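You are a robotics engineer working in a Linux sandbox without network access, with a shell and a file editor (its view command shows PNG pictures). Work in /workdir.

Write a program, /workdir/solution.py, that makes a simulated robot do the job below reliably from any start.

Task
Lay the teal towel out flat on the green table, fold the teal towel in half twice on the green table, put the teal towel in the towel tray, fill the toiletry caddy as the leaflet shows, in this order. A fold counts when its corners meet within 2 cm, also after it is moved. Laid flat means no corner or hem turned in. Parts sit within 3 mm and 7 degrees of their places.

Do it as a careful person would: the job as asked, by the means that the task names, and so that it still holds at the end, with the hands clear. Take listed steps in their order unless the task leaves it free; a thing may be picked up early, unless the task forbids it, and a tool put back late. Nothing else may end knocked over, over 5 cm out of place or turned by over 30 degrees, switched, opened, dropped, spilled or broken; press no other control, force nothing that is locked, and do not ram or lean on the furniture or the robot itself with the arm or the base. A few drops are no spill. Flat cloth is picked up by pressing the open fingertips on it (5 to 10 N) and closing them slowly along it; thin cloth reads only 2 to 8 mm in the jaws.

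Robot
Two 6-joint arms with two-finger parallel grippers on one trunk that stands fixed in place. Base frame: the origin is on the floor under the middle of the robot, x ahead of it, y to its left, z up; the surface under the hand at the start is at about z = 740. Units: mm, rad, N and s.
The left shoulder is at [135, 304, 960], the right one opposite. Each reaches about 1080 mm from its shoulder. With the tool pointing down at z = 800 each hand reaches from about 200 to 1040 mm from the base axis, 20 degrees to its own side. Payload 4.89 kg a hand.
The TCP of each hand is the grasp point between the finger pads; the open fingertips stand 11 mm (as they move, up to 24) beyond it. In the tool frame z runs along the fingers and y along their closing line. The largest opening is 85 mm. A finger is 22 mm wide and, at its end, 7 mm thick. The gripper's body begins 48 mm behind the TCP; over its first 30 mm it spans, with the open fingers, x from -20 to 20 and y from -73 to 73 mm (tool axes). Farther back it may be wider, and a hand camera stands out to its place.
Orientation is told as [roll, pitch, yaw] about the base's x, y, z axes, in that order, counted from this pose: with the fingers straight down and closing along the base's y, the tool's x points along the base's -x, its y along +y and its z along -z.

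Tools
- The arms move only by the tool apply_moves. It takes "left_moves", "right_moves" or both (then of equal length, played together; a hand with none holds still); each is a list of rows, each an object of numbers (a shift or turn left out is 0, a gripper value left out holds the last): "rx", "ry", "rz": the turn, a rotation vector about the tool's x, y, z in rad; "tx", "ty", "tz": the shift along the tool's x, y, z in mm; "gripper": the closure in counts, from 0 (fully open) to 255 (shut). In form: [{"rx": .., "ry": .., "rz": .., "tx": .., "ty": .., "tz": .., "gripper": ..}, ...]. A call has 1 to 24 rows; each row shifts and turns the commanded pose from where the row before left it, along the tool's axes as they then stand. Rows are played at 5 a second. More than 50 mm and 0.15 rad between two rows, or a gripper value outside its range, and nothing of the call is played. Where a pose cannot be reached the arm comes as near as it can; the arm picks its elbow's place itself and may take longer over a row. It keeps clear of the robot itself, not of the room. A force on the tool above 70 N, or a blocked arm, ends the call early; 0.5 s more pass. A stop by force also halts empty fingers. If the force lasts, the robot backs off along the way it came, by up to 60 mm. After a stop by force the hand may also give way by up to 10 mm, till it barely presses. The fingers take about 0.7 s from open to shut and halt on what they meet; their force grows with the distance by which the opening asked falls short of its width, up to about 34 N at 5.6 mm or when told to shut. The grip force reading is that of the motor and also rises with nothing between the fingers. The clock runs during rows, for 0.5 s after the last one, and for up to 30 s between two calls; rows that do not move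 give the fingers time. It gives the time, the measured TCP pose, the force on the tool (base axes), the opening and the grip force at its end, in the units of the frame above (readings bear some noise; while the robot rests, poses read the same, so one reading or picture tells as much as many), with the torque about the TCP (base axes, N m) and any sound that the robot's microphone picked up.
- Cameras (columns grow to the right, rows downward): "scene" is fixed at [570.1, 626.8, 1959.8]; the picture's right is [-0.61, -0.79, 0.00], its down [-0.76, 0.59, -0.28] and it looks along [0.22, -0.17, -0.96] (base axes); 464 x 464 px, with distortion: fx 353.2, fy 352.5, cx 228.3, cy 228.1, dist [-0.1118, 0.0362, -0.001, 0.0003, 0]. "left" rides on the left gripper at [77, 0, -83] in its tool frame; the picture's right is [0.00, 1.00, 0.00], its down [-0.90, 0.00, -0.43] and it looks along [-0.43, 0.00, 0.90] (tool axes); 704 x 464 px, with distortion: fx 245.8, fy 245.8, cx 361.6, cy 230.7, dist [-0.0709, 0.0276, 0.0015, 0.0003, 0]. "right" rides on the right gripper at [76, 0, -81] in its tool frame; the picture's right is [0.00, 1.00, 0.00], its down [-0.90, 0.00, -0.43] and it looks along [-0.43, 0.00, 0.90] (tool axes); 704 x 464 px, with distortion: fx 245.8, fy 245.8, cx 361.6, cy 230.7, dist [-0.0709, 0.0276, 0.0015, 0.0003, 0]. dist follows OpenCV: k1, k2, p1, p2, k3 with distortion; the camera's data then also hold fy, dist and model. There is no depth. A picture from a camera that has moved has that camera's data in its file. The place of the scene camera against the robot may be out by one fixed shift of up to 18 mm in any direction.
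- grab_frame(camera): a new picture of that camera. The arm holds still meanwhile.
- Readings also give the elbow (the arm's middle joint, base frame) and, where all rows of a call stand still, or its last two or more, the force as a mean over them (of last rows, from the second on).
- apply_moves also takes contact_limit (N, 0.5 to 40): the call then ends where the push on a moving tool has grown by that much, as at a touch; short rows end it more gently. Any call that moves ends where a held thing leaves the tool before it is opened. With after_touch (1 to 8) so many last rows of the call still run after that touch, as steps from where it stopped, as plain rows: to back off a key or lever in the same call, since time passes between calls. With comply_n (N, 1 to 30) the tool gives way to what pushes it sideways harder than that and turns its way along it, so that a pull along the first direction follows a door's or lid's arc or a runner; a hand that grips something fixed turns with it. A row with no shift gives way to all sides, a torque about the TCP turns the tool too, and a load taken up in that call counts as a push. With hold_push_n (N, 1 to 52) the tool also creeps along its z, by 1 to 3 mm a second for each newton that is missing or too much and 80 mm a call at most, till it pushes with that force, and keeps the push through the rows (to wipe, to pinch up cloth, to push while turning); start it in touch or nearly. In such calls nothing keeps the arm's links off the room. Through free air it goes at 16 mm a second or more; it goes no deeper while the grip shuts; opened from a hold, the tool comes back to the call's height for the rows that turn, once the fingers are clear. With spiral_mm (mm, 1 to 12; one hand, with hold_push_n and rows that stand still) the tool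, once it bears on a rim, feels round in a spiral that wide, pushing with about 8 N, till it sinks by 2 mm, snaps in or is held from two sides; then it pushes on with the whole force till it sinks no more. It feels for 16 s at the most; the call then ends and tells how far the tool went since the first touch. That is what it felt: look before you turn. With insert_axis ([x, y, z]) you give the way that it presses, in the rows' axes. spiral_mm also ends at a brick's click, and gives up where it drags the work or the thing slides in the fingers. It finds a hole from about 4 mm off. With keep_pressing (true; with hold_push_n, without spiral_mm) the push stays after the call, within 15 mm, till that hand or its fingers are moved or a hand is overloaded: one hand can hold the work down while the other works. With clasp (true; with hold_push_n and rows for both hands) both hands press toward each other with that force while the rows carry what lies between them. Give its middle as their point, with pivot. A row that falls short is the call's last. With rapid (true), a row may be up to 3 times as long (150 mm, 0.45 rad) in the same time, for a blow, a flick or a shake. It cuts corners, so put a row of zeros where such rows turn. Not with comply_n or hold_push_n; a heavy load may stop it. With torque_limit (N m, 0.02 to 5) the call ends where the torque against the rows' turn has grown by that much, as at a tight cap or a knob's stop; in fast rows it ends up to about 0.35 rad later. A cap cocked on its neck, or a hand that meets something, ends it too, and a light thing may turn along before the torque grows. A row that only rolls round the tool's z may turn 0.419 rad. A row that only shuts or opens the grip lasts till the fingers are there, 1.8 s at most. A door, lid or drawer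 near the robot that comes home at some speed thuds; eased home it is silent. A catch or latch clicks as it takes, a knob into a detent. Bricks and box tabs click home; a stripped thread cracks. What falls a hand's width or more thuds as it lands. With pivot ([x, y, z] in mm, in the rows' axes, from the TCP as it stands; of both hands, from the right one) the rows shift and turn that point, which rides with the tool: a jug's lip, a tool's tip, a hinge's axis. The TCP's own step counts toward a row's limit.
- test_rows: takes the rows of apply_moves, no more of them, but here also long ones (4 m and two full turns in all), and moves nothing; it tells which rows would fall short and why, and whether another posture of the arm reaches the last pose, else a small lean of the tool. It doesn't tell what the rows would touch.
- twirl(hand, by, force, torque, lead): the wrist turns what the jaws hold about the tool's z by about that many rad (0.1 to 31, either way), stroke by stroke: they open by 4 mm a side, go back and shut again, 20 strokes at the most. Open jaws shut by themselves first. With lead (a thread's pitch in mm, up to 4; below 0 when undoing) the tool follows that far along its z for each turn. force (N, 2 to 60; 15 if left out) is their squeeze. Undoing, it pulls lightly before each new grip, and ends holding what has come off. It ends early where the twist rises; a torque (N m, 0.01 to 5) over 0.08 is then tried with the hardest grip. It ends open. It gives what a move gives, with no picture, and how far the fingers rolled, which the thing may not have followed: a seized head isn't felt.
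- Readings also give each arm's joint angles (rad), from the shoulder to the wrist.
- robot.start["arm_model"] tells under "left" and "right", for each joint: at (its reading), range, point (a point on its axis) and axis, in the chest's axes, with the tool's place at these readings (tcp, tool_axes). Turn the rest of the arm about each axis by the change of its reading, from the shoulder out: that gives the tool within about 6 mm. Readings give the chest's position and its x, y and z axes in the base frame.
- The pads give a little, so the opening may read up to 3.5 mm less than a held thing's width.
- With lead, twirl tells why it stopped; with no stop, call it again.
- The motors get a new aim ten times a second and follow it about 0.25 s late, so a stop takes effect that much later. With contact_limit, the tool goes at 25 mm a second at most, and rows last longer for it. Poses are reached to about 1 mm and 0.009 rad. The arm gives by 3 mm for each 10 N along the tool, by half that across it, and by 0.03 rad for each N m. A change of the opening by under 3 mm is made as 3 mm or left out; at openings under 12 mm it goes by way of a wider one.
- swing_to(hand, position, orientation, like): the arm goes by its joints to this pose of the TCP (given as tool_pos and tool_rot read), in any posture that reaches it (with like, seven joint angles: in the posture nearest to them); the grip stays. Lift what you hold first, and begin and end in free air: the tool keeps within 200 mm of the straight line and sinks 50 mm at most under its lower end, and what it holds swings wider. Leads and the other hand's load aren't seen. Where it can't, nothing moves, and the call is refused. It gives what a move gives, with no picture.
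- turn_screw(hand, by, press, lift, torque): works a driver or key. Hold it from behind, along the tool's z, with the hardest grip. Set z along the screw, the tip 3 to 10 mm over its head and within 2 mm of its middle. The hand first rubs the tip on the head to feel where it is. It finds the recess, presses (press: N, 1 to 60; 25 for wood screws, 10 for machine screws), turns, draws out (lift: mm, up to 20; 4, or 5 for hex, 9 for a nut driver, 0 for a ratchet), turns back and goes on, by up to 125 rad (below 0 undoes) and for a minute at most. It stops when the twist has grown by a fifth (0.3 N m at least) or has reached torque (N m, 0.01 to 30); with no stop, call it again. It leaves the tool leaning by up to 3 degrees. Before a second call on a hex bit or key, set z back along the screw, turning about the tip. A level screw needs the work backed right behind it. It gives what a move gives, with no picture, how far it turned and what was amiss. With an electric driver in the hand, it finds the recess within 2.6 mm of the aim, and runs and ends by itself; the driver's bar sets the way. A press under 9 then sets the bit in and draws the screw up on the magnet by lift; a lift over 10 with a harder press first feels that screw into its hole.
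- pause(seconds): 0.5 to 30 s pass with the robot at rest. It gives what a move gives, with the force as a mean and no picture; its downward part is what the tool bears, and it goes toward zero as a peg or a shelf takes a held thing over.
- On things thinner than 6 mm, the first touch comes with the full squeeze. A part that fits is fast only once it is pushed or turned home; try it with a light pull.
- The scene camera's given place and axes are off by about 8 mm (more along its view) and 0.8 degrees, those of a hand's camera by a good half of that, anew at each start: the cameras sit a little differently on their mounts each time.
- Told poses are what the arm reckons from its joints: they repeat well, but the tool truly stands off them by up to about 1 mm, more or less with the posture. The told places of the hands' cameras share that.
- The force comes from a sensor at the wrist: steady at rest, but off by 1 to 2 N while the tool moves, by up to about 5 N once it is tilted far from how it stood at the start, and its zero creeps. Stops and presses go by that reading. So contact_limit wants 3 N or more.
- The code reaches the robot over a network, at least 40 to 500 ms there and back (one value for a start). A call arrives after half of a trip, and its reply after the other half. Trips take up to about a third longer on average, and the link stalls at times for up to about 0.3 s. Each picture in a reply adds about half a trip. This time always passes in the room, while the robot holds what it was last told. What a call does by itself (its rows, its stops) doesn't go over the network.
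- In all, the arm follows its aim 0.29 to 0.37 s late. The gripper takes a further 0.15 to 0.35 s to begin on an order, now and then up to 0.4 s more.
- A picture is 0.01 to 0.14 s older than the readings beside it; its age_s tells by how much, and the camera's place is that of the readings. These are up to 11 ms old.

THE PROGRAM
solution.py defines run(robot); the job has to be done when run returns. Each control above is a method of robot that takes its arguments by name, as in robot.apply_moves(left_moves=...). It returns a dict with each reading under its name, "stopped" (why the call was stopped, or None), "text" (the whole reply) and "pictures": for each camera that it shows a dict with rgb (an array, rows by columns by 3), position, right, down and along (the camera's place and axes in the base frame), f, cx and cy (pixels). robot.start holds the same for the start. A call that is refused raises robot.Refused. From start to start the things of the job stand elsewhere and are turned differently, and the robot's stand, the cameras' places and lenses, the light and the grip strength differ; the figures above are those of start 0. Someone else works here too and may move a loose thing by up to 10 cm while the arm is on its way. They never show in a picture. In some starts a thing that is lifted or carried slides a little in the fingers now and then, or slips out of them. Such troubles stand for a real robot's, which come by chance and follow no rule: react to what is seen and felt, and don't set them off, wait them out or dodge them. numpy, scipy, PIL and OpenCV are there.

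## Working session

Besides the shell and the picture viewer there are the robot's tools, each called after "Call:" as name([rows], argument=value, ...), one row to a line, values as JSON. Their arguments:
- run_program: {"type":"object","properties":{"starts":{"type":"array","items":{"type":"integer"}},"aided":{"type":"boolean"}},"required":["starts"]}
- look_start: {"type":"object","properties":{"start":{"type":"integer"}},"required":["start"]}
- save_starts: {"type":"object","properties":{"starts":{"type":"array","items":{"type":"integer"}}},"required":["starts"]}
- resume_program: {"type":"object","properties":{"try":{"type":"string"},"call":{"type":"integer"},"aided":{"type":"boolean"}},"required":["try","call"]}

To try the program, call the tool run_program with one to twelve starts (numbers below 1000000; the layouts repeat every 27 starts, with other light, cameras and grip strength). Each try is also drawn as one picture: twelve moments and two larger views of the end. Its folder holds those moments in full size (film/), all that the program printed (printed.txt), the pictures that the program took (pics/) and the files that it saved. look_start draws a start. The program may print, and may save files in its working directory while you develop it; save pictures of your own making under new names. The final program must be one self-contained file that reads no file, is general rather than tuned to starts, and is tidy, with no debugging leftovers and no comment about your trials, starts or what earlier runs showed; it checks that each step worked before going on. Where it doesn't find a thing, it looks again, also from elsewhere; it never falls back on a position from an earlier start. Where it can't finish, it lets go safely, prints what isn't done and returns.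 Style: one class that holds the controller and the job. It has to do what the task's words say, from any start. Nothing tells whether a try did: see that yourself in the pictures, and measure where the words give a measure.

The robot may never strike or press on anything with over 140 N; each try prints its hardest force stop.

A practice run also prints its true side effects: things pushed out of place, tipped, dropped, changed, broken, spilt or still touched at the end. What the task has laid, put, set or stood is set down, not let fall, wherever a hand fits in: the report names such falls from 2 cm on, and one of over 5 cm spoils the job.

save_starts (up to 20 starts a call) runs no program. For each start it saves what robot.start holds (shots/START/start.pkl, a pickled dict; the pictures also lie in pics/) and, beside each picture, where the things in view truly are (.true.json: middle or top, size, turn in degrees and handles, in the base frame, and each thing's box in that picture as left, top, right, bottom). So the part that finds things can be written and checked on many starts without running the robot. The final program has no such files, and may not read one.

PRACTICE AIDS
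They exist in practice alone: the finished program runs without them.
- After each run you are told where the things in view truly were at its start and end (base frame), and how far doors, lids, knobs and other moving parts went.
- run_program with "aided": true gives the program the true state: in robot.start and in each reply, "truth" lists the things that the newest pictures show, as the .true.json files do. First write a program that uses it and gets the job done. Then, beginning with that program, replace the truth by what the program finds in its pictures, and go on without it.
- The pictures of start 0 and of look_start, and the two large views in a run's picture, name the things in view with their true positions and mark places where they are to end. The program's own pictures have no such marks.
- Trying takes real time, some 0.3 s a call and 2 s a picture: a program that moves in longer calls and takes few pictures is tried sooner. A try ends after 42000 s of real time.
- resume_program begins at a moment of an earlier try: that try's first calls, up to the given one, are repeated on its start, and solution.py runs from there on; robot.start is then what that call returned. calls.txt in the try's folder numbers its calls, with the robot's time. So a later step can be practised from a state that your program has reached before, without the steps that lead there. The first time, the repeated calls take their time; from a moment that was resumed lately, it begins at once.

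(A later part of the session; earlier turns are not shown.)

```bash
cd /workdir; cat src/30_towel.py
```

```text
    # ------------------------------------------------------------ seeing the towel

    def overview(self, centre, span=420, spread=70):
        """Two pictures from above a point of the table, their long side across the table."""
        views = []
        for side in (-1, 1):
            target = self.world(centre + np.array([side * spread, 0]))
            turn = wrap(self.heading - azimuth('left', target) - .2)
            if posture('left', *self.pose('left'))[2] < turn - PI / 2 and turn > .4:
                turn -= PI
            views.append(self.look_at(target, span, turn))
        return views

    def find_edge(self):
        """Set the table's near edge exactly, from the left hand's camera."""
        for centre in ((0, 130), (0, 60), (0, 220)):
            views = self.overview(np.array(centre), 330)
            top = largest(ndimage.binary_opening(share(views, ('table', 'teal'), self.world(MAP)) > .5, iterations=2))
            edge = MAP[top.argmax(0), np.arange(MAP.shape[1])]
            edge = edge[(np.abs(edge[:, 0]) < 200) & (np.abs(edge[:, 1]) < 80)]
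            if len(edge) > 150:
                du, dv, u, v = cv2.fitLine(edge.astype(np.float32), cv2.DIST_HUBER, 0, .01, .01).ravel()
                self.origin, self.heading = self.world((0, v - u * dv / du - .7))[:2], self.heading - math.atan(dv / du)
                return
        raise RuntimeError("the table's edge was not found")

    def see_towel(self, centre, span, layers):
        """The towel's shape; also notes what else takes up room on the table."""
        self.withdraw()
        for offset in ((0, 0), (0, -60), (260, 0), (-160, 0)):
            views = self.overview(np.add(centre, offset), span)
            bare, teal = (share(views, colours, self.world(MAP, layers * LAYER - 2)) for colours in (('table', 'grey'), ('teal',)))
            other = share(views, set(PALETTE) - {'table', 'grey', 'teal'}, self.world(MAP))
            self.taken = ndimage.binary_opening((self.taken & (bare < .4)) | (other > .6), iterations=2) & (MAP[..., 1] > 8)
            shape = trace(teal > .55)
            if shape:
                return shape
        raise RuntimeError('the towel was not found')

    def corner_near(self, views, point, within, layers=1):
        """The towel's corner that lies next to a point."""
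        shape = trace(share(views, ['teal'], self.world(MAP, layers * LAYER - 2)) > .55)
        corners = [corner for corner in (shape.corners if shape else []) if norm(corner.point - point) < within]
        if not corners:
            raise RuntimeError('a corner of the towel is not where it should be')
        return min(corners, key=lambda corner: corner.flaw + norm(corner.point - point) / 6), shape

    @staticmethod
    def rectangle(shape):
        """The shape's corners nearest to those of the box around it: near and far toward -u, near and far toward u."""
        box = cv2.boxPoints(cv2.minAreaRect(shape.line.astype(np.float32)))
        box = [box[(box @ way).argmax()] for way in ((-1, -1), (-1, 1), (1, -1), (1, 1))]
        return [min(shape.corners + [Corner(point, None, 99)], key=lambda corner: norm(corner.point - point) + 40 * (corner.flaw == 99))
                for point in box]

    def is_flat(self, shape):
        a, b, c, d = corners = self.rectangle(shape)
        sides = np.array([norm(one.point - other.point) for one, other in ((a, c), (b, d), (a, b), (c, d))])
        return (max(corner.flaw for corner in corners) < 13 and shape.area > .965 * TOWEL_WIDTH * TOWEL_LENGTH
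                and np.abs(sides - np.repeat([TOWEL_WIDTH, TOWEL_LENGTH], 2)).max() < 14
                and shape.line[:, 1].min() > 2 and self.room(shape.line).min() > -6)

    @staticmethod
    def is_folded(shape, size):
        """Whether the outline is a full rectangle of this size; a layer that is out of place enlarges it."""
        sides = np.sort(cv2.minAreaRect(shape.line.astype(np.float32))[1])
        return bool(np.all(np.abs(sides - np.sort(size)) < 14)) and shape.area > .88 * sides.prod()

    # ------------------------------------------------------------ room on the table

    def room(self, points):
        """The distance from points of the table to the nearest thing on it other than the towel."""
        free = ndimage.distance_transform_edt(~self.taken) - ndimage.distance_transform_edt(self.taken)
        columns, rows = np.moveaxis(np.round((points - MAP[0, 0]) / MAP_PITCH).astype(int), -1, 0)
        return MAP_PITCH * free[rows.clip(0, len(free) - 1), columns.clip(0, len(free.T) - 1)]

    def choose_spot(self, size, nearest, farthest, merit, turns=np.linspace(-.12, .12, 9)):
        """Where to draw a cloth of some size onto the table, by free room and by merit(at).

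        The spot is its near corner toward -u and its turn; at(x, y) gives a point of the cloth for all spots.
        """
        u, v, turn = (axis.ravel() for axis in np.meshgrid(np.arange(-260, -60, 3.0), np.arange(nearest, farthest, 6.0), turns))
        corners = np.c_[u, v + size[0] * np.maximum(-turn, 0)]

        def at(x, y):
            return corners + x * unit(turn) + y * unit(turn + PI / 2)

        rim = [at(x, y) for x in (0, size[0]) for y in np.arange(size[1], -farthest, -12)]
        rim += [at(x, size[1]) for x in np.arange(0, size[0], 20)]
        room = self.room(np.array(rim)).min(0)
        best = (np.minimum(room, 24) + 6 * np.minimum(room - 7, 0) + merit(at) - 50 * np.abs(turn)).argmax()
        return np.r_[corners[best], turn[best]]

    def strain(self, hand, points, easy):
        """How far points of the table lie beyond a distance from an arm's base."""
        return np.maximum(distance(hand, self.world(points)) - easy, 0)

    def flat_spot(self):
        return self.choose_spot((TOWEL_WIDTH, TOWEL_LENGTH + 8), 28, 50, lambda at: (
            at(0, 0)[:, 1] / 30 - (self.strain('right', at(INSET, 0), 990) / 20) ** 2
            - (self.strain('left', at(TOWEL_WIDTH - INSET, 385), 1020) / 20) ** 2))

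    def fold_spot(self):
        """Where to make the first fold, so that the right hand has room to take its side edge for the second."""
        tall = np.array([self.on_table(pose) for pose, _ in self.last_seen.values() if pose[2] > self.table_z + 45] + [(0, 1e4)])

        def merit(at):
            grip = at(12, 172) - at(0, 0) * (0, 1) - (0, OVERHANG)
            gap = outside(tall - grip[:, None] + (32, 0), (110, 70)).min(1) - 15
            return 2 * np.minimum(gap, 14) - 2 * self.strain('right', grip, 972) - at(0, 0)[:, 1] / 6

        return self.choose_spot((TOWEL_WIDTH + 6, 240), 14, 15, merit)

    def lane_edge(self, depth):
        """The least u at which cloth can be laid on the table, from its near edge to some depth."""
        return self.choose_spot((210, depth), 30, 31, lambda at: -at(0, 0)[:, 0] / 5, [0])[0]

    def tail_spot(self, turn=-.5):
        """Where the towel's trailing corner is to end when it is drawn one way: in the clear, and near to both arms."""
        points = grid((-170, 440), 60, 6).reshape(-1, 2)
        room = self.room(np.array([points + ahead * unit(turn) for ahead in (-50, 0, 50, 100)])).min(0)
        merit = np.minimum(room, 55) - (self.strain('right', points, 950) + self.strain('left', points, 900) / 3) / 2
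        return np.r_[points[merit.argmax()], turn]

    # ------------------------------------------------------------ handling cloth

    def tip(self, hand):
        """A hand's fingertips as u, v and height over the table."""
        position, axes = self.pose(hand)
        tip = position + TIP * axes[:, 2]
        return np.r_[self.on_table(tip), tip[2] - self.table_z]

    def has_cloth(self, hand):
        return 1.2 < self.opening(hand) < 20

    def square(self, right, left, height, back=0.0, lean=.2):
        """Both hands at two points, closing across the table, or turned back from that by an angle."""
        tip = self.world(left, height)
        for more in np.arange(0, .6, .02):
            pose = aim('left', tip, self.heading + PI + back + more, azimuth('left', tip))
            if -MAX_WRIST < posture('left', *pose)[2] < 1:
                break
        return {'right': outward('right', self.world(right, height), lean, back * .94), 'left': pose}

    def withdraw(self):
        """Take the empty right hand out of the way."""
        u, v, height = self.tip('right')
        if u > -550 and not self.has_cloth('right'):
            self.move({'right': outward('right', self.world((u - 20, v), max(height, 170)), .3)},
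                      {'right': outward('right', self.world((-620, 330), 300), .5)}, rest=0)

    def carry(self, *stations, **options):
        if not self.move(*stations, **options) or not all(map(self.has_cloth, stations[0])):
            raise RuntimeError('the towel slipped from the fingers')

    def pinch(self, poses, opening=35, corner=None, layers=1):
        """Pinch up cloth at poses, given by hand, whose fingertips are on the table, if a corner is still there."""
        def lifted(height):
            return {hand: (position + (height + 11 * norm(axes[:2, 2])) * UP, axes) for hand, (position, axes) in poses.items()}

        self.move(lifted(130), opening=opening, rest=2)
        if corner is not None:
            self.corner_near([self.look()], corner, 9, layers)
        self.move(lifted(30), step=30)
        for hand in poses:
            self.move({hand: lifted(-6)[hand]}, step=5, contact_limit=4, rest=0)
        closing = [{'gripper': round(count)} for count in (*np.linspace((85 - opening) * 3, 210, 5), 255)]
        self.play({hand: closing + [{}] * 3 for hand in poses}, hold_push_n=7)
        if not all(map(self.has_cloth, poses)):
            raise RuntimeError('the fingers did not catch the towel')

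    def let_go(self, hands, opening=45):
        self.set_fingers(hands, opening)
        self.shift(hands, 90 * UP, step=25, rest=0)

    def put_down(self):
        """Lay whatever cloth the hands hold along the free lane, and let go."""
        hands = [hand for hand in HANDS if self.has_cloth(hand)]
        if all(self.tip(hand)[2] < 35 for hand in hands):
            hands = []
        for hand in HANDS:
            if hand not in hands:
                self.set_fingers([hand], 45)
                self.shift([hand], max(150 - self.tip(hand)[2], 0) * UP, step=25, rest=0)
        if hands == ['right']:
            self.park('left')
        self.withdraw()
        if hands:
            width = min(norm(self.tip('left') - self.tip('right')), 200) * (len(hands) - 1)
            u = self.flat_spot()[0] + (TOWEL_WIDTH - width) / 2
            u -= self.strain('right', (u, 140), 1030) * ('right' in hands)
            start, height = self.tip(hands[0])[1], self.tip(hands[0])[2]
            path = [self.square((u, v), (u + width, v), z)
                    for v, z in ((start, max(height, 200)), (110, 550), (120, 490), (320, 280), (400, 30))]
            self.move(*({hand: station[hand] for hand in hands} for station in path), step=25)
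            self.let_go(hands)

    def take_end(self, right, left):
        """Pinch up the two corners of the near end; gives the distance between the hands."""
        end = np.r_[right, bearing(left - right)]
        grips = placed(end, [(INSET, 10), (norm(left - right) - INSET, 10)])
        self.pinch(self.square(*grips, 0, -end[2], 0), corner=left)
        self.carry(self.square(*grips + (0, 25), 80, -end[2]), self.square(*grips + (0, 10), 280, -end[2]), step=35, rest=0)
        return norm(grips[1] - grips[0]) - 1

    def drape(self, spot, width, stretch=False):
        """Hang the towel beyond the near edge and start drawing it over that edge toward a spot.

        Gives held(y, height): the hands' poses that keep it straight, y counted from the spot.
        """
        def held(y, height):
            grips = placed(spot, [(TOWEL_WIDTH - INSET - width, y + lead), (TOWEL_WIDTH - INSET, y)])
            return self.square(*grips, height, -spot[2])

        lead, edge = 0, -placed(spot, (TOWEL_WIDTH / 2, 0))[1]
        self.carry(held(edge - 85, 425), step=30, rest=2)
        if stretch:
            width = 285
            self.move({'right': held(edge - 85, 425)['right']}, step=5, contact_limit=3.5)
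            width = norm(self.tip('left') - self.tip('right')) - 6
        self.carry(*(held(edge + y, height) for y, height in ((-85, 300), (-45, 245), (15, 165), (215, 105))), step=30, rest=2)
        across = np.arange(TOWEL_WIDTH - 90, TOWEL_WIDTH + 60)
        points = placed(spot, np.stack(np.meshgrid(across, edge + np.arange(25, 45, 4)), -1))
        covered = share([self.look()], ['teal'], self.world(points, 10)).mean(0) > .5
        if covered.any():
            lead = np.clip(width * (across[covered].max() - TOWEL_WIDTH) / 200, -45, 45)
        return held

    # ------------------------------------------------------------ laying the towel flat

    def free_end(self, shape):
        """The right and the left corner of a short edge that faces the robot within reach, if there is one."""
        ends = []
        for right, left in itertools.permutations(shape.corners, 2):
            edge = left.point - right.point
            if (shape.area > .6 * TOWEL_WIDTH * TOWEL_LENGTH and -25 < norm(edge) - TOWEL_WIDTH < 15 and edge[0] > .85 * norm(edge)
                    and max(left.flaw, right.flaw) < 14 and (left.inward + right.inward)[1] > 1 and min(left.point[1], right.point[1]) > 1
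                    and not self.strain('right', right.point, 1050) and not self.strain('left', left.point, 960)):
                ends.append((left.flaw + right.flaw, len(ends), (right.point, left.point)))
        return min(ends)[2] if ends else None

    def spread(self, width, stretch=False):
        """Draw the towel that both hands hold by a short edge out over the table, and let go."""
        held = self.drape(self.flat_spot(), width, stretch)
        self.carry(held(340, 55), held(386, 12), step=25, rest=2)
        self.let_go(HANDS, 35)

    def first_corner(self, shape, skip):
        """Where to take a crumpled towel: at a sharp corner near the robot, else far out on its rim."""
        centre, options = shape.line.mean(0), list(shape.corners)
        for point in shape.line[::30]:
            inward = unit(bearing(centre - point))
            options.append(Corner(point + INSET * inward, inward, 100 - norm(point - centre) / 10))
        usable = []
        for corner in sorted(options, key=lambda corner: corner.flaw + corner.point[1] / 40):
            point = corner.point + INSET * corner.inward
            if self.room(point) > 22 and point[1] > 20 and not self.strain('left', point, 1040):
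                usable.append(corner)
        usable.append(Corner(centre, unit(0), 0))
        return usable[skip % len(usable)]

    def corner_grip(self, hand, corner, depth=INSET):
        """The pose for pinching a corner: the left hand closes along its bisector, the right hand across that."""
        tip = self.world(corner.point + depth * corner.inward)
        if hand == 'left' and distance(hand, tip) < 940:
            yaws = [yaw for yaw in self.heading - bearing(corner.inward) + np.array([PI, -PI]) / 2 if self.can_turn_to(tip[:2], yaw)]
            return aim(hand, tip, min(yaws, key=lambda yaw: math.cos(yaw - self.heading)), azimuth(hand, tip))
        askew = wrap(self.heading - azimuth(hand, tip) - bearing(corner.inward))
        roll = np.clip(askew - .1, 0, 1) if hand == 'right' else 0
        return outward(hand, self.world(corner.point + (depth + 13 * math.cos(askew - roll) ** 4) * corner.inward), 0, roll)

    def lay_tail(self, spot, roll):
        """Lift the towel by the left hand and draw it out along the table; gives the corner that trails."""
        def held(ahead, height):
            return {'left': outward('left', self.world(placed(spot, (ahead, 0)), height), 0, roll)}

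        self.shift(['left'], 110 * UP, step=30, rest=0)
        self.carry(held(240, 380), held(160, 590), held(-100, 560), step=30, rest=6)
        self.carry(held(-100, 510), held(430, 170), step=22)
        self.move({'right': outward('right', self.world(spot[:2] - (10, 0), 160), .5)}, opening=85, rest=2)
        shape = trace(share([self.look('right')], ['teal'], self.world(MAP, 3)) > .55)
        if not shape or not shape.corners:
            raise RuntimeError("the towel's lowest corner is not to be seen")
        return min(shape.corners, key=lambda corner: corner.point @ unit(spot[2]))

    def take_diagonal(self, corner, depth):
        """Get hold of two opposite corners; gives the distance between them.

        The lowest point of a hanging towel is a corner. It is laid on the table to be pinched up:
        by the right hand if it lies a diagonal away from the left hand, else by the left hand, which starts over.
        """
        spot = self.tail_spot()
        for cycle in range(4):
            self.pinch({'left': self.corner_grip('left', corner, depth)})
            corner, depth = self.lay_tail(spot, PI * ((cycle + self.variant % 2) % 2)), INSET
            width = norm(self.tip('left') - raised(corner.point, 0))
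            if width > 435 and corner.flaw < 10 and self.room(corner.point) > 3 and not self.strain('right', corner.point, 1025):
                self.pinch({'right': self.corner_grip('right', corner)})
                return width
            self.withdraw()
            self.carry({'left': outward('left', self.world(placed(spot, (330, 0)), 30))}, step=25)
            self.let_go(['left'])
        raise RuntimeError('no diagonal of the towel was found')

    def open_out(self, shape, attempt):
        """Get hold of a diagonal and draw the two corners that hang below it onto the table; go on with one of them."""
        width = self.take_diagonal(self.first_corner(shape, attempt // 2), INSET + 8 * (attempt % 2))
        end = np.array([self.flat_spot()[0] + 35, 360, -.35])
        self.carry({'right': outward('right', self.world(self.tip('right')[:2] + (10, 0), 170), .5)}, step=30, rest=0)
        for path, rest in ((((100, 380), (250, 380)), 6), (((250, 290), (200, 230), (70, 115), (0, 55)), 1)):
            self.carry(*({hand: outward(hand, self.world(placed(end, (offset, -back)), height), lean)
                          for hand, offset, lean in (('right', 0, .8), ('left', width, 0))} for back, height in path),
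                       step=25, rest=rest)
        self.let_go(['left'])
        self.take_flap(end[:2] + (55, -235))

    def take_flap(self, expected):
        """With the left hand, take the corner that shares a short edge with the right hand's; then spread the towel."""
        corner, _ = self.corner_near(self.overview(expected + (40, -20), 300, 40), expected, 80)
        turn = bearing(corner.inward) - PI / 4
        right, left = self.tip('right')[:2], corner.point + turned((10, INSET), turn)
        self.pinch({'left': self.square(right, left, 0, PI / 2 - turn)['left']})
        width = min(norm(self.tip('left') - self.tip('right')), 225)

        def held(offset, height, back):
            return {'right': outward('right', self.world(right + offset, height), .3),
                    'left': self.square(right, right + offset + width * unit(-back), height, back)['left']}

        self.carry({'left': self.square(right, left, 70, PI / 2 - turn)['left'], 'right': self.pose('right')},
                   held((20, -10), 200, .42 * PI), held((25, -70), 380, .2 * PI), held((20, -220), 460, 0), step=30, rest=0)
        self.spread(width, stretch=True)

    # ------------------------------------------------------------ folding

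    def lower_edge(self, expected, layers):
        """The corner toward u of the edge that lies on the table, and that edge's turn, as a spot."""
        corner, shape = self.corner_near([self.look()], expected[:2], 60, layers)
        offsets = turned(shape.line - corner.point, -expected[2])
        edge = shape.line[(offsets[:, 0] < -10) & (offsets[:, 0] > -200) & (np.abs(offsets[:, 1]) < 20)]
        return np.r_[corner.point, (bearing(straight_line(edge[edge[:, 0].argsort()])[1]) + expected[2]) / 2]

    def fold_across(self, end):
        """First fold: take the near corners, draw the towel over the table's edge and bring them back onto its far end."""
        spot = self.fold_spot()
        width = self.take_end(*end)
        held = self.drape(spot, width)
        self.carry(held(285, 200), held(250, 175), held(215, 165), step=25, rest=2)
        spot = self.lower_edge(np.r_[placed(spot, (TOWEL_WIDTH, 0)), spot[2] + .02], 1)
        self.carry(*(self.square(*placed(spot, [(-17 - width, y), (-14, y)]), height, -spot[2])
                     for y, height in ((211, 159), (137, 149), (80, 106), (45, 64), (26, 24))), step=20, rest=2)
        self.let_go(HANDS)
        return placed(spot, (-TOWEL_WIDTH / 2, TOWEL_LENGTH / 4))

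    def slide(self, point, offset):
        """Press lightly on the folded towel and slide it over the table."""
        def pressing(height):
            return aim('left', self.world(point, height), self.heading + PI / 2, 0)

        self.go(*pressing(90), opening=70, rest=0)
        self.go(*pressing(30), step=25)
        self.go(*pressing(-12), step=4, contact_limit=3.5, rest=0)
        self.shift(['left'], self.world(offset) - self.world((0, 0)), step=12, hold_push_n=3, rest=2)
        self.shift(['left'], 90 * UP, step=25, rest=0)

    def sideways(self, point, height, degrees, lean):
        """The left hand pointing along a direction of the table, one finger under the other."""
        toward = self.heading - math.radians(degrees)
        axes = attitude(toward + PI / 2, lean * unit(toward))
        return {'left': (self.world(point, height) - TIP * axes[:, 2], axes)}

    def take_side(self, shape):
        """Take the side edge of the once folded towel; gives how far the left grip is from the hem.

        A pinch would shift the loose corners against each other, so they are slid over the table's edge and clamped.
        """
        near, far, other, _ = (corner.point for corner in self.rectangle(shape))
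        length = norm(far - near)
        self.slide((near + other) / 2 + (0, 65), (0, -OVERHANG - near[1]))
        far, shape = self.corner_near(self.overview(near * (1, 0) + (50, 70), 270, 30), (far[0], length - OVERHANG), 30, 2)
        side = shape.line[(np.abs(shape.line[:, 0] - far.point[0]) < 40) & (np.abs(shape.line[:, 1] - 20) < 15)].mean(0)
        spot = np.r_[far.point, bearing(far.point - side) - PI / 2]
        back = (far.point[1] + 4) / math.cos(spot[2]) + 22 * math.tan(spot[2])
        if not 12 < length - back < 36:
            raise RuntimeError('the towel did not slide as far as it should')
        grip = placed(spot, (22, -back))
        self.move(self.sideways(grip - (0, 45), 150, 85, .9), self.sideways(grip - (4, 45), 13, 85, 1.2), opening=85, rest=0)
        self.move(self.sideways(grip, 10, 85, 1.2), step=15)
        self.set_fingers(['left'], 0)
        self.pinch({'right': outward('right', self.world(placed(spot, (12, -33)), 6), .22, PI / 2 - .1)}, 40)
        if self.opening('left') < 4 or self.opening('right') < 5:
            raise RuntimeError('the fingers caught only one layer')
        return length - back

    def fold_along(self, shape):
        """Second fold: take the side edge, turn the towel in the air, draw it over the table's edge and fold it."""
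        u = self.lane_edge(215) + 36
        inset = self.take_side(shape)
        right = self.tip('right')[:2]
        width = norm(self.tip('left')[:2] - right) - 3

        def held(at, height, back=0.0, degrees=140, lean=.7, nearer=0, lower=0):
            left = at + turned((math.sqrt(width ** 2 - nearer ** 2 - lower ** 2), -nearer), -back)
            return {'right': self.square(at, left, height, back, .3)['right'], **self.sideways(left, height - lower, degrees, lean)}

        clear = right[0] + 75 - self.strain('right', right + (75, 0), 1045)
        self.carry(held(right + (30, 0), 70, PI / 2, 88, 1.15), step=20, rest=0)
        self.carry(held((clear, right[1]), 200, .45 * PI, 97, 1.0), held((clear, right[1] - 40), 305, .3 * PI, 120, .9),
                   held((u, -45), 310, 0, 150, .9, lower=20), step=30, rest=4)
        self.carry(*(held((u, v), height, nearer=nearer, lower=20 - nearer) for v, height, nearer in (
            (-45, 230, 0), (45, 215, 2), (115, 195, 5), (255, 120, 14), (200, 112, 12))),
            held((u, 158), 110, 0, 148, .75, 10, 6), step=22, rest=2)
        spot = self.lower_edge(np.array([u + width + inset, 48, 0]), 2)
        self.carry(*(held(placed(spot, (-inset - width, y)), height, -spot[2], degrees, lean, nearer) for y, height, degrees, lean, nearer in (
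            (110, 104, 148, .75, 8), (72, 79, 155, .8, 9), (50, 53, 162, .85, 10), (38, 32, 165, .85, 12))), step=20, rest=2)
        self.set_fingers(['left'], 30)
        self.shift(['left'], -60 * self.pose('left')[1][:, 2] - 12 * UP, step=15, rest=0)
        self.let_go(HANDS)
        return placed(spot, (-TOWEL_LENGTH / 4, TOWEL_WIDTH / 4))

    # ------------------------------------------------------------ into the tray

    def find_tray(self):
        """The tray's middle and its turn, counted so that its short side runs about along u; None if it is not seen."""
        colours = set(PALETTE) - {'table', 'grey'}
        for centre in ((300, 210), (380, 210), (300, 120), (300, 320)):
            views = self.overview(np.array(centre), 380)
            low, high = (share(views, colours, self.world(MAP, height)) > .5 for height in (0, TRAY_HEIGHT))
            patch = largest(ndimage.binary_opening(low & high & (MAP[..., 0] > 0) & (np.abs(MAP[..., 1] - 250) < 246), iterations=3))
            if patch.any():
                middle, sides, degrees = cv2.minAreaRect(MAP[patch].astype(np.float32))
                if norm(np.sort(sides) - TRAY_INSIDE - 12) < 20:
                    return np.r_[middle, wrap(math.radians(degrees + 90 * (sides[0] > sides[1])), PI)]
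        return None

    def take_stack(self, shape):
        """Slide the folded towel's loose corners over the table's edge, scoop them up, clamp them and lift the towel."""
        corner = self.rectangle(shape)[2].point
        self.slide(corner + (-95, 65), (0, -46 - corner[1]))
        corner = self.corner_near(self.overview(corner * (1, 0) + (-40, 0), 240, 30), (corner[0], -42), 50, 3)[0].point

        def held(ahead, height):
            return self.sideways((corner[0] - 42, -1) + ahead * unit(math.radians(142)), height, 142, 1.2)

        self.move(held(-80, 140), held(-100, -4), opening=85)
        self.move(held(0, -4), held(0, 35), step=15)
        self.set_fingers(['left'], 0)
        self.carry(held(10, 80), held(55, 160), held(70, 245), step=20)

    def put_in_tray(self, shape):
        """Lay the folded towel into the tray, drawing it from as far out as the arm reaches toward the near corner."""
        tray = self.find_tray()
        if tray is None:
            raise RuntimeError('the towel tray was not found')
        self.take_stack(shape)
        degrees = math.degrees(tray[2]) + 50
        aside = np.clip(degrees - math.degrees(self.heading - azimuth('left', self.world(tray[:2]))), -15, 15)

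        def held(ahead, height, far=1.0):
            point = placed(tray, (-92, -122)) + (55 + ahead) * unit(math.radians(degrees))
            return self.sideways(point, height, degrees - far * aside, .95 + .25 * far)

        run = next(run for run in range(260, -260, -5) if posture('left', *held(run, 215)['left'])[0] < MAX_STRETCH)
        way = [held(.55 * run, 150, .8), held(.22 * run, 98, .4), held(0, 48, 0)]
        if self.variant // 2 == 0:
            self.carry(held(run, 235), step=30, rest=6)
            self.carry(held(run, 208), *way, step=12, rest=2)
        else:
            pace = 48 if self.variant // 2 == 1 else 85
            self.carry(held(run - 2 * pace, 235), held(run - 2 * pace, 228), step=30, rest=6)
            self.carry(held(run - pace, 228), held(run, 224), held(run - 5, 195), held(.78 * run, 172, .9), way[0], held(.38 * run, 124, .6), way[1],
                       held(.1 * run, 72, .2), way[2], step=pace + 1, rest=2, **({'rapid': True} if pace > 50 else {}))
        self.set_fingers(['left'], 26)
        self.move(held(-65, 58, 0), held(-80, 140, 0), step=12)
        return tray[:2]
```

```bash
cd /workdir; cat src/35_job.py src/90_run.py
```

```text
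    # ------------------------------------------------------------ the towel's part of the job

    def lies_in_tray(self, shape):
        tray = self.find_tray() if self.room(shape.line).min() < 0 else None
        return tray is not None and outside(turned(shape.line - tray[:2], -tray[2]), TRAY_INSIDE).max() < 6

    def do_towel(self, rounds=24):
        """Look at the towel and take the step that its state calls for, till it lies folded in the tray."""
        folds, lays, mishaps = 0, 0, 0
        for _ in range(rounds):
            shape = self.see_towel(*self.towel_view)
            self.towel_view = WHOLE_LANE
            if folds and not self.is_folded(shape, FOLDED_SIZES[folds]):
                shape = self.see_towel(shape.line.mean(0), 420, 2 * folds)
                if not self.is_folded(shape, FOLDED_SIZES[folds]):
                    folds = 0
                    continue
            if folds == 2 and self.lies_in_tray(shape):
                return
            end = self.free_end(shape)
            try:
                if folds == 2 and self.room(shape.line).min() > 0:
                    self.towel_view = self.put_in_tray(shape), 300, 5
                elif folds == 1:
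                    self.towel_view, folds = (self.fold_along(shape), 260, 4), 2
                elif end and self.is_flat(shape):
                    self.towel_view, folds, lays = (self.fold_across(end), 330, 2), 1, 0
                elif end and lays < 3:
                    lays += 1
                    self.spread(self.take_end(*end))
                else:
                    folds, lays = 0, 0
                    self.open_out(shape, mishaps)
                mishaps = 0
            except RuntimeError as mishap:
                print(mishap)
                mishaps += 1
                self.put_down()
        raise RuntimeError('the towel does not lie folded in its tray')


def run(robot):
    Housekeeper(robot).work()
```

```bash
cd /workdir; cat src/40_caddy.py
```

```text
    # ------------------------------------------------------------ finding toiletries

    def find_part(self, views, part, centre, half, in_caddy=False):
        """A loose part's top as x, y, z, yaw and whether it lies on its side; None if it is not in the views."""
        pitch = 2.0 if half > 60 else 1.0
        cells = grid(centre, half, pitch)
        free = (self.on_table(cells)[..., 1] > 0) & (self.on_table(cells)[..., 1] < 520)
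        for other in self.seated:
            free &= norm(cells - self.place_of(other)) > other.top[0] / 2 + 8
        over_caddy = outside(turned(cells - self.caddy[:2], -self.caddy[3]), CADDY_SIZE) < 0
        bases = [(self.table_z + BOARD_HEIGHT, ~over_caddy), (self.table_z, ~over_caddy)]
        bases += [(self.caddy[2], over_caddy), (self.caddy[2] - POCKET_DEPTH, over_caddy)] * in_caddy
        shapes = [(part.height, part.top, False)] + [(BOTTLE_WIDTH / 2, (BOTTLE_BODY, BOTTLE_WIDTH), True)] * (part in BOTTLES)
        best = .15, None
        for (base, region), (height, size, lying) in itertools.product(bases, shapes):
            score, yaws = match(self.part_area(views, part, raised(cells, base + height), lying), size, pitch)
            score *= free & region
            for _ in range(2):
                cell = np.unravel_index(score.argmax(), score.shape)
                if score[cell] < best[0]:
                    break
                guess = np.r_[cells[cell], base + height, yaws[cell]]
                fitted, agreement = fit_outline(views, flat_model(*outline(size)), guess, (4, 4, .15, .1), (pitch + .7, 1.5, 1),
                                                far_side=not lying)
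                merit = score[cell] * agreement / (1 + ((fitted[2] - guess[2]) / 4) ** 2)
                if agreement > .4 and merit > best[0]:
                    best = merit, (np.r_[fitted[:2], guess[2], fitted[3]], lying)
                score[norm(cells - cells[cell]) < 25] = 0
        return best[1]

    @staticmethod
    def part_area(views, part, points, lying):
        """How much a level grid of points looks like the top of a part."""
        pitch = points[0, 1, 0] - points[0, 0, 0]
        if part in BOTTLES and not lying:
            shoulder = cv2.GaussianBlur(share(views, [part.colour], points - 20 * UP), (0, 0), 10 / pitch)
            return share(views, ['white'], points) * np.minimum(5 * shoulder, 1)
        area = share(views, [part.colour], points)
        if lying or part.colour == 'terracotta':
            area = cv2.morphologyEx(area, cv2.MORPH_CLOSE, cv2.getStructuringElement(cv2.MORPH_ELLIPSE, (int(36 / pitch) | 1,) * 2))
        return area

    def place_of(self, part):
        return self.caddy[:2] + turned(part.place, self.caddy[3])

    def survey(self, attempt=0):
        """Look over the board from three sides and note where the loose parts are; later attempts look wider."""
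        self.rise()
        views = [self.look_at(self.world(self.board + np.multiply(offset, 1 + attempt / 2)), 320, turn)
                 for offset, turn in (((0, -50), -1.2), ((0, 0), .3), ((-60, 20), 1.9), ((110, 0), 1.0))[:3 + (attempt > 0)]]
        self.track_caddy(views)
        self.last_seen = {}
        for part in PARTS:
            found = part not in self.seated and self.find_part(views, part, self.world(self.board)[:2], 330 + 50 * attempt, attempt > 1)
            if found:
                self.last_seen[part] = found

    def rise(self, height=150):
        climb = self.table_z + height - self.pose('left')[0][2]
        if climb > 0:
            self.shift(['left'], climb * UP, rest=0)

    def circle(self, xy, count, height=150):
        """Pictures with the upright, open hand over one point, at evenly spread turns of the wrist."""
        self.rise(height)
        position = raised(xy, self.table_z + height)
        first = math.copysign(PI - PI / count, posture('left', *self.pose('left'))[2])
        views = []
        for turn in np.linspace(first, -first, count):
            self.go(position, attitude(posture('left', position, TOOL_DOWN)[1] + turn), opening=85, rest=2)
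            views.append(self.look())
        return views

    def inspect(self, part):
        """Find a part and look at it from all round; gives its pose, whether it lies, and the views."""
        for attempt in range(5):
            if part not in self.last_seen:
                self.survey(attempt)
            if part not in self.last_seen:
                continue
            pose, _ = self.last_seen.pop(part)
            views = self.circle(pose[:2], 4 if part in BOTTLES else 3)
            found = self.find_part(views, part, pose[:2], 50, attempt > 1)
            if found:
                self.last_seen[part] = found
                if norm(found[0][:2] - pose[:2]) < 15:
                    return (*found, views)
        raise RuntimeError(f'the {part.name} was not found')

    @staticmethod
    def label_facing(part, pose, views):
        """The bearing of the pale label on a standing bottle."""
        around = np.radians(np.arange(360))
        heights = pose[2] - part.height + np.r_[24:42:2, 12:18:2, 48:54:2]
        surface = raised(np.tile(pose[:2] + BOTTLE_WIDTH / 2 * unit(around), (len(heights), 1, 1)), heights[:, None])
        pale, weights = [], []
        for view in views:
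            tint = sample(view, view['tint'], surface)[..., :2]
            pale.append(norm(tint[:9].mean(0) - tint[9:].mean(0)))
            weights.append(np.maximum(np.cos(around - bearing(view['position'] - pose[:3])) - .45, 1e-3) ** 2 * np.isfinite(pale[-1]))
        pale = (np.nan_to_num(pale) * weights).sum(0) / (np.sum(weights, 0) + 1e-9)
        beyond = np.abs(wrap(around[:, None] - around)) - LABEL_HALF_ANGLE
        return around[(-np.sign(beyond) * (np.exp(-(beyond / .15) ** 2) + .1) @ pale).argmax()]

    # ------------------------------------------------------------ handling toiletries

    def gap_to_others(self, part, points, height):
        """The least gap between points and the things other than a part that reach over a height."""
        gaps = [outside(turned(points - at[:2], -at[3]), (90, 30) if lying else other.foot or other.top).min()
                for other, (at, lying) in self.last_seen.items() if other is not part and at[2] + 15 * lying > height]
        gaps += [norm(points - self.place_of(other)).min() - other.top[0] / 2 for other in self.seated]
        if self.caddy[2] > height:
            gaps.append(outside(turned(points - self.caddy[:2], -self.caddy[3]), CADDY_SIZE).min())
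        return min(gaps + [200])

    def free_place(self, part):
        """A clear place on the near part of the table, to stand a part on."""
        places = [(u, v) for u in range(-140, 0, 20) for v in (100, 150)]
        return self.world(max(places, key=lambda place: min(
            self.room(np.array(place)), self.gap_to_others(part, self.world([place])[:, :2], 0), 100) - place[1] / 10))[:2]

    def choose_yaws(self, part, pose, facing):
        """The room for the fingers, the tool's yaw for taking a part, and its yaw against the caddy for setting it down."""
        fingers = np.array([(x, y * (part.top[0] / 2 + 15)) for x in (-11, 0, 11) for y in (-1, 1)])
        plans = []
        for pick in (pose[3] + np.array([PI / 2, -PI / 2]) if len(part.top) == 2 else np.arange(0, 2 * PI, PI / 12)):
            room = min(self.gap_to_others(part, pose[:2] + turned(fingers, pick), pose[2] - part.hold - 3), 12)
            if facing is None:
                puts = [PI / 2, -PI / 2] + [PI / 2 - .3, PI / 2 + .3] * (len(part.top) == 1)
            else:
                puts = [pick - facing - PI / 2]
            for put in puts:
                if self.can_turn_to(pose[:2], pick) and self.can_turn_to(self.place_of(part), self.caddy[3] + put):
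                    plans.append((room - abs(wrap(put - PI / 2)) - .2 * abs(wrap(self.caddy[3] + put - pick)), room, pick, put))
        return max(plans)[1:]

    def settle(self, point, axes, drop):
        """Bring the point that lies a drop below the TCP to a place, as nearly as the arm can."""
        for _ in range(3):
            self.go(point - drop * axes[:, 2], axes, step=20, rest=2)
            position, now = self.pose('left')
            if norm((point - position - drop * now[:, 2])[:2]) < .35:
                break

    def take(self, part, pose, yaw, width):
        """Grip a standing part by its top; False if it has moved meanwhile or is not held."""
        axes = attitude(yaw)
        self.go(raised(pose[:2], self.pose('left')[0][2]), axes, opening=width + 14, rest=0)
        self.settle(pose[:3] + 14 * UP, axes, fingertip(width))
        again, agreement = fit_outline([self.look()], flat_model(*outline(part.top)), pose, (4, 4, .1, .1), (2, 1.2), far_side=True)
        if agreement < .35 or norm(again[:2] - pose[:2]) > 2.5:
            return False
        if not self.shift(['left'], -(14 + part.hold) * UP, step=5, contact_limit=6):
            return False
        self.set_fingers(['left'], width - 5)
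        return self.holds(width)

    def holds(self, width):
        return width - 4 < self.opening('left') < width + 3 and self.reading['left_gripper_force'] > 5

    def release(self, width):
        self.set_fingers(['left'], min(width + 9, 85))
        self.shift(['left'], -22 * self.pose('left')[1][:, 2], step=8, rest=0)

    def seat(self, part, axes, drop, offset):
        """Lower a held part into its place; True if it went all the way.

        Feeling round shakes the caddy, so it is kept for a part that a straight push does not bring in.
        """
        floor = self.caddy[2] - POCKET_DEPTH + part.seat

        def short():
            return self.pose('left')[0][2] - drop - floor > 3

        self.settle(raised(self.place_of(part), floor + 16) - offset * axes[:, 0], axes, drop)
        self.shift(['left'], -18 * UP, step=2, contact_limit=4)
        for search in ({}, {'spiral_mm': 3}):
            if short() and self.holds(part.top[0]):
                self.play({'left': [{}] * 5}, hold_push_n=8, **search)
        return not short()

    def put_in(self, part):
        """One try at moving a part to its place in the caddy.

        What does not go in is stood on the table, and so is a part that can only be taken by its other sides.
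        """
        pose, lying, views = self.inspect(part)
        if lying:
            return self.stand_up(part, pose, views)
        room, pick, put = self.choose_yaws(part, pose, self.label_facing(part, pose, views) if part in BOTTLES else None)
        width, looks = part.top[0], ((0, 0), (0, -30))
        if room < 1.5 and len(part.top) == 2:
            width, looks, pick = part.top[1], (), pose[3] + PI * (not self.can_turn_to(pose[:2], pose[3]))
        del self.last_seen[part]
        if not self.take(part, pose, pick, width):
            return self.release(width + 7)
        position = self.pose('left')[0]
        drop, offset = position[2] - pose[2] + part.height, (pose[:3] - position) @ attitude(pick)[:, 0]
        height = self.table_z + 106 + drop
        self.go(raised(pose[:2], height), attitude(pick), step=25, rest=0)
        for aside in looks:
            if not self.holds(width):
                break
            self.go(raised(self.place_of(part) + turned(aside, self.caddy[3]), height), attitude(self.caddy[3] + put), step=30, rest=2)
            if self.track_caddy([self.look(load=part)]) and self.holds(width):
                self.go(raised(self.place_of(part), height), attitude(self.caddy[3] + put), rest=0)
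                if self.seat(part, attitude(self.caddy[3] + put), drop, offset):
                    self.seated.add(part)
                    return self.release(width)
                self.rise(height - self.table_z)
        if self.holds(width):
            place = self.free_place(part)
            self.set_down(place, self.pose('left')[1], drop * UP)
            self.last_seen[part] = np.r_[place, self.table_z + part.height, pose[3]], False
        self.release(width + 7)

    def set_down(self, xy, axes, over_foot):
        """Stand the held part on the table; over_foot leads from its foot to the TCP."""
        position = raised(xy, self.table_z) + over_foot
        self.move({'left': (position + 110 * UP, axes)}, {'left': (position + 14 * UP, axes)}, step=25)
        self.shift(['left'], -20 * UP, step=2, contact_limit=3.5)

    def stand_up(self, part, pose, views):
        """Take a lying bottle across its body and stand it on the table, the hand level and beyond the table's edge."""
        del self.last_seen[part]
        ends = [grid(pose[:2] + side * (BOTTLE_BODY / 2 + 8) * unit(pose[3]), 5, 1) for side in (1, -1)]
        cap = pose[3] + PI * np.argmax([share(views, ['white'], raised(end, pose[2] + 5)).mean() for end in ends])
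        cap += next(aside for aside in (0, .1, -.1, .2, -.2, .3, -.3) if self.can_turn_to(pose[:2], cap + aside + PI))
        axes = attitude(cap + PI, -.15 * unit(cap))
        middle = pose[:3] + raised(8 * unit(cap), 0)
        self.go(middle - 110 * axes[:, 2], axes, opening=56, rest=0)
        self.go(middle - 50 * axes[:, 2], axes)
        if self.go(middle - 14 * axes[:, 2], axes, step=5, contact_limit=6):
            self.set_fingers(['left'], BOTTLE_WIDTH - 5)
            self.rise(170)
        if not self.holds(BOTTLE_WIDTH):
            return self.release(47)
        place, toward = self.free_place(part), self.heading - PI / 2
        self.go(raised(place, self.table_z + 170), attitude(toward + PI), step=30, rest=0)
        axes = attitude(toward + PI, (PI / 2 - .15) * unit(toward))
        self.set_down(place, axes, (BOTTLE_BODY / 2 + 8) * UP - 14 * axes[:, 2])
        self.release(47)
        self.move({'left': (raised(place - 60 * unit(toward), self.table_z + 130), axes)},
                  {'left': (raised(place, self.table_z + 170), attitude(toward + PI))}, step=25, rest=0)
        self.last_seen[part] = np.r_[place, self.table_z + part.height, 0], False

    # ------------------------------------------------------------ the caddy's part of the job

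    def misplaced(self):
        """The parts that are not to be seen in their places; the pot is judged by its lid."""
        views = self.circle(self.caddy[:2], 4, 190)
        self.track_caddy(views)
        wrong = set()
        for part in self.seated:
            expected = np.r_[self.place_of(part), self.caddy[2] - POCKET_DEPTH + part.seat + part.height, self.caddy[3]]
            fitted, agreement = fit_outline(views, flat_model(*outline(part.top)), expected, (4, 4, 1, .1), (2, 1.2), far_side=True)
            covered = any(other.place == part.place and other.seat > part.seat for other in self.seated)
            if not covered and (agreement < .3 or norm(fitted[:2] - expected[:2]) > 4 or abs(fitted[2] - expected[2]) > 5):
                wrong.add(part)
        return wrong

    def do_caddy(self):
        """Put the parts in, in the leaflet's order, till all are seen in their places."""
        self.park('right')
        self.survey()
        for _ in range(3):
            for part in PARTS:
                for _ in range(5):
                    if part not in self.seated:
                        self.put_in(part)
                if part not in self.seated:
                    raise RuntimeError(f'the {part.name} did not go into its place')
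            self.seated -= self.misplaced()
            if len(self.seated) == len(PARTS):
                return
        raise RuntimeError('not all toiletries are in their places')

    # ------------------------------------------------------------ the whole job

    def get_bearings(self):
        self.board = self.table_patch(self.find_table(), -1)
        self.calibrate('right')
        self.park('right')
        self.calibrate('left')
        self.find_edge()
        self.survey()

    def clear_away(self):
        """Set down what the hands still hold and take them back."""
        if self.heading is not None and any(map(self.has_cloth, HANDS)):
            self.put_down()
        elif self.reading['left_gripper_force'] > 5 and self.opening('left') < 62:
            self.shift(['left'], (self.table_z - self.pose('left')[0][2]) * UP, step=5, contact_limit=4)
            self.release(self.opening('left'))
        for hand in HANDS:
            self.park(hand)

    def work(self):
        steps = [('finding the table and the caddy', self.get_bearings),
                 ('laying out, folding and putting away the towel', self.do_towel),
                 ('filling the caddy', self.do_caddy)]
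        try:
            while steps:
                steps[0][1]()
                steps.pop(0)
        except (RuntimeError, ValueError, self.robot.Refused) as failure:
            print(f'Stopped: {failure}. Not done:', '; '.join(name for name, _ in steps))
        self.clear_away()
```

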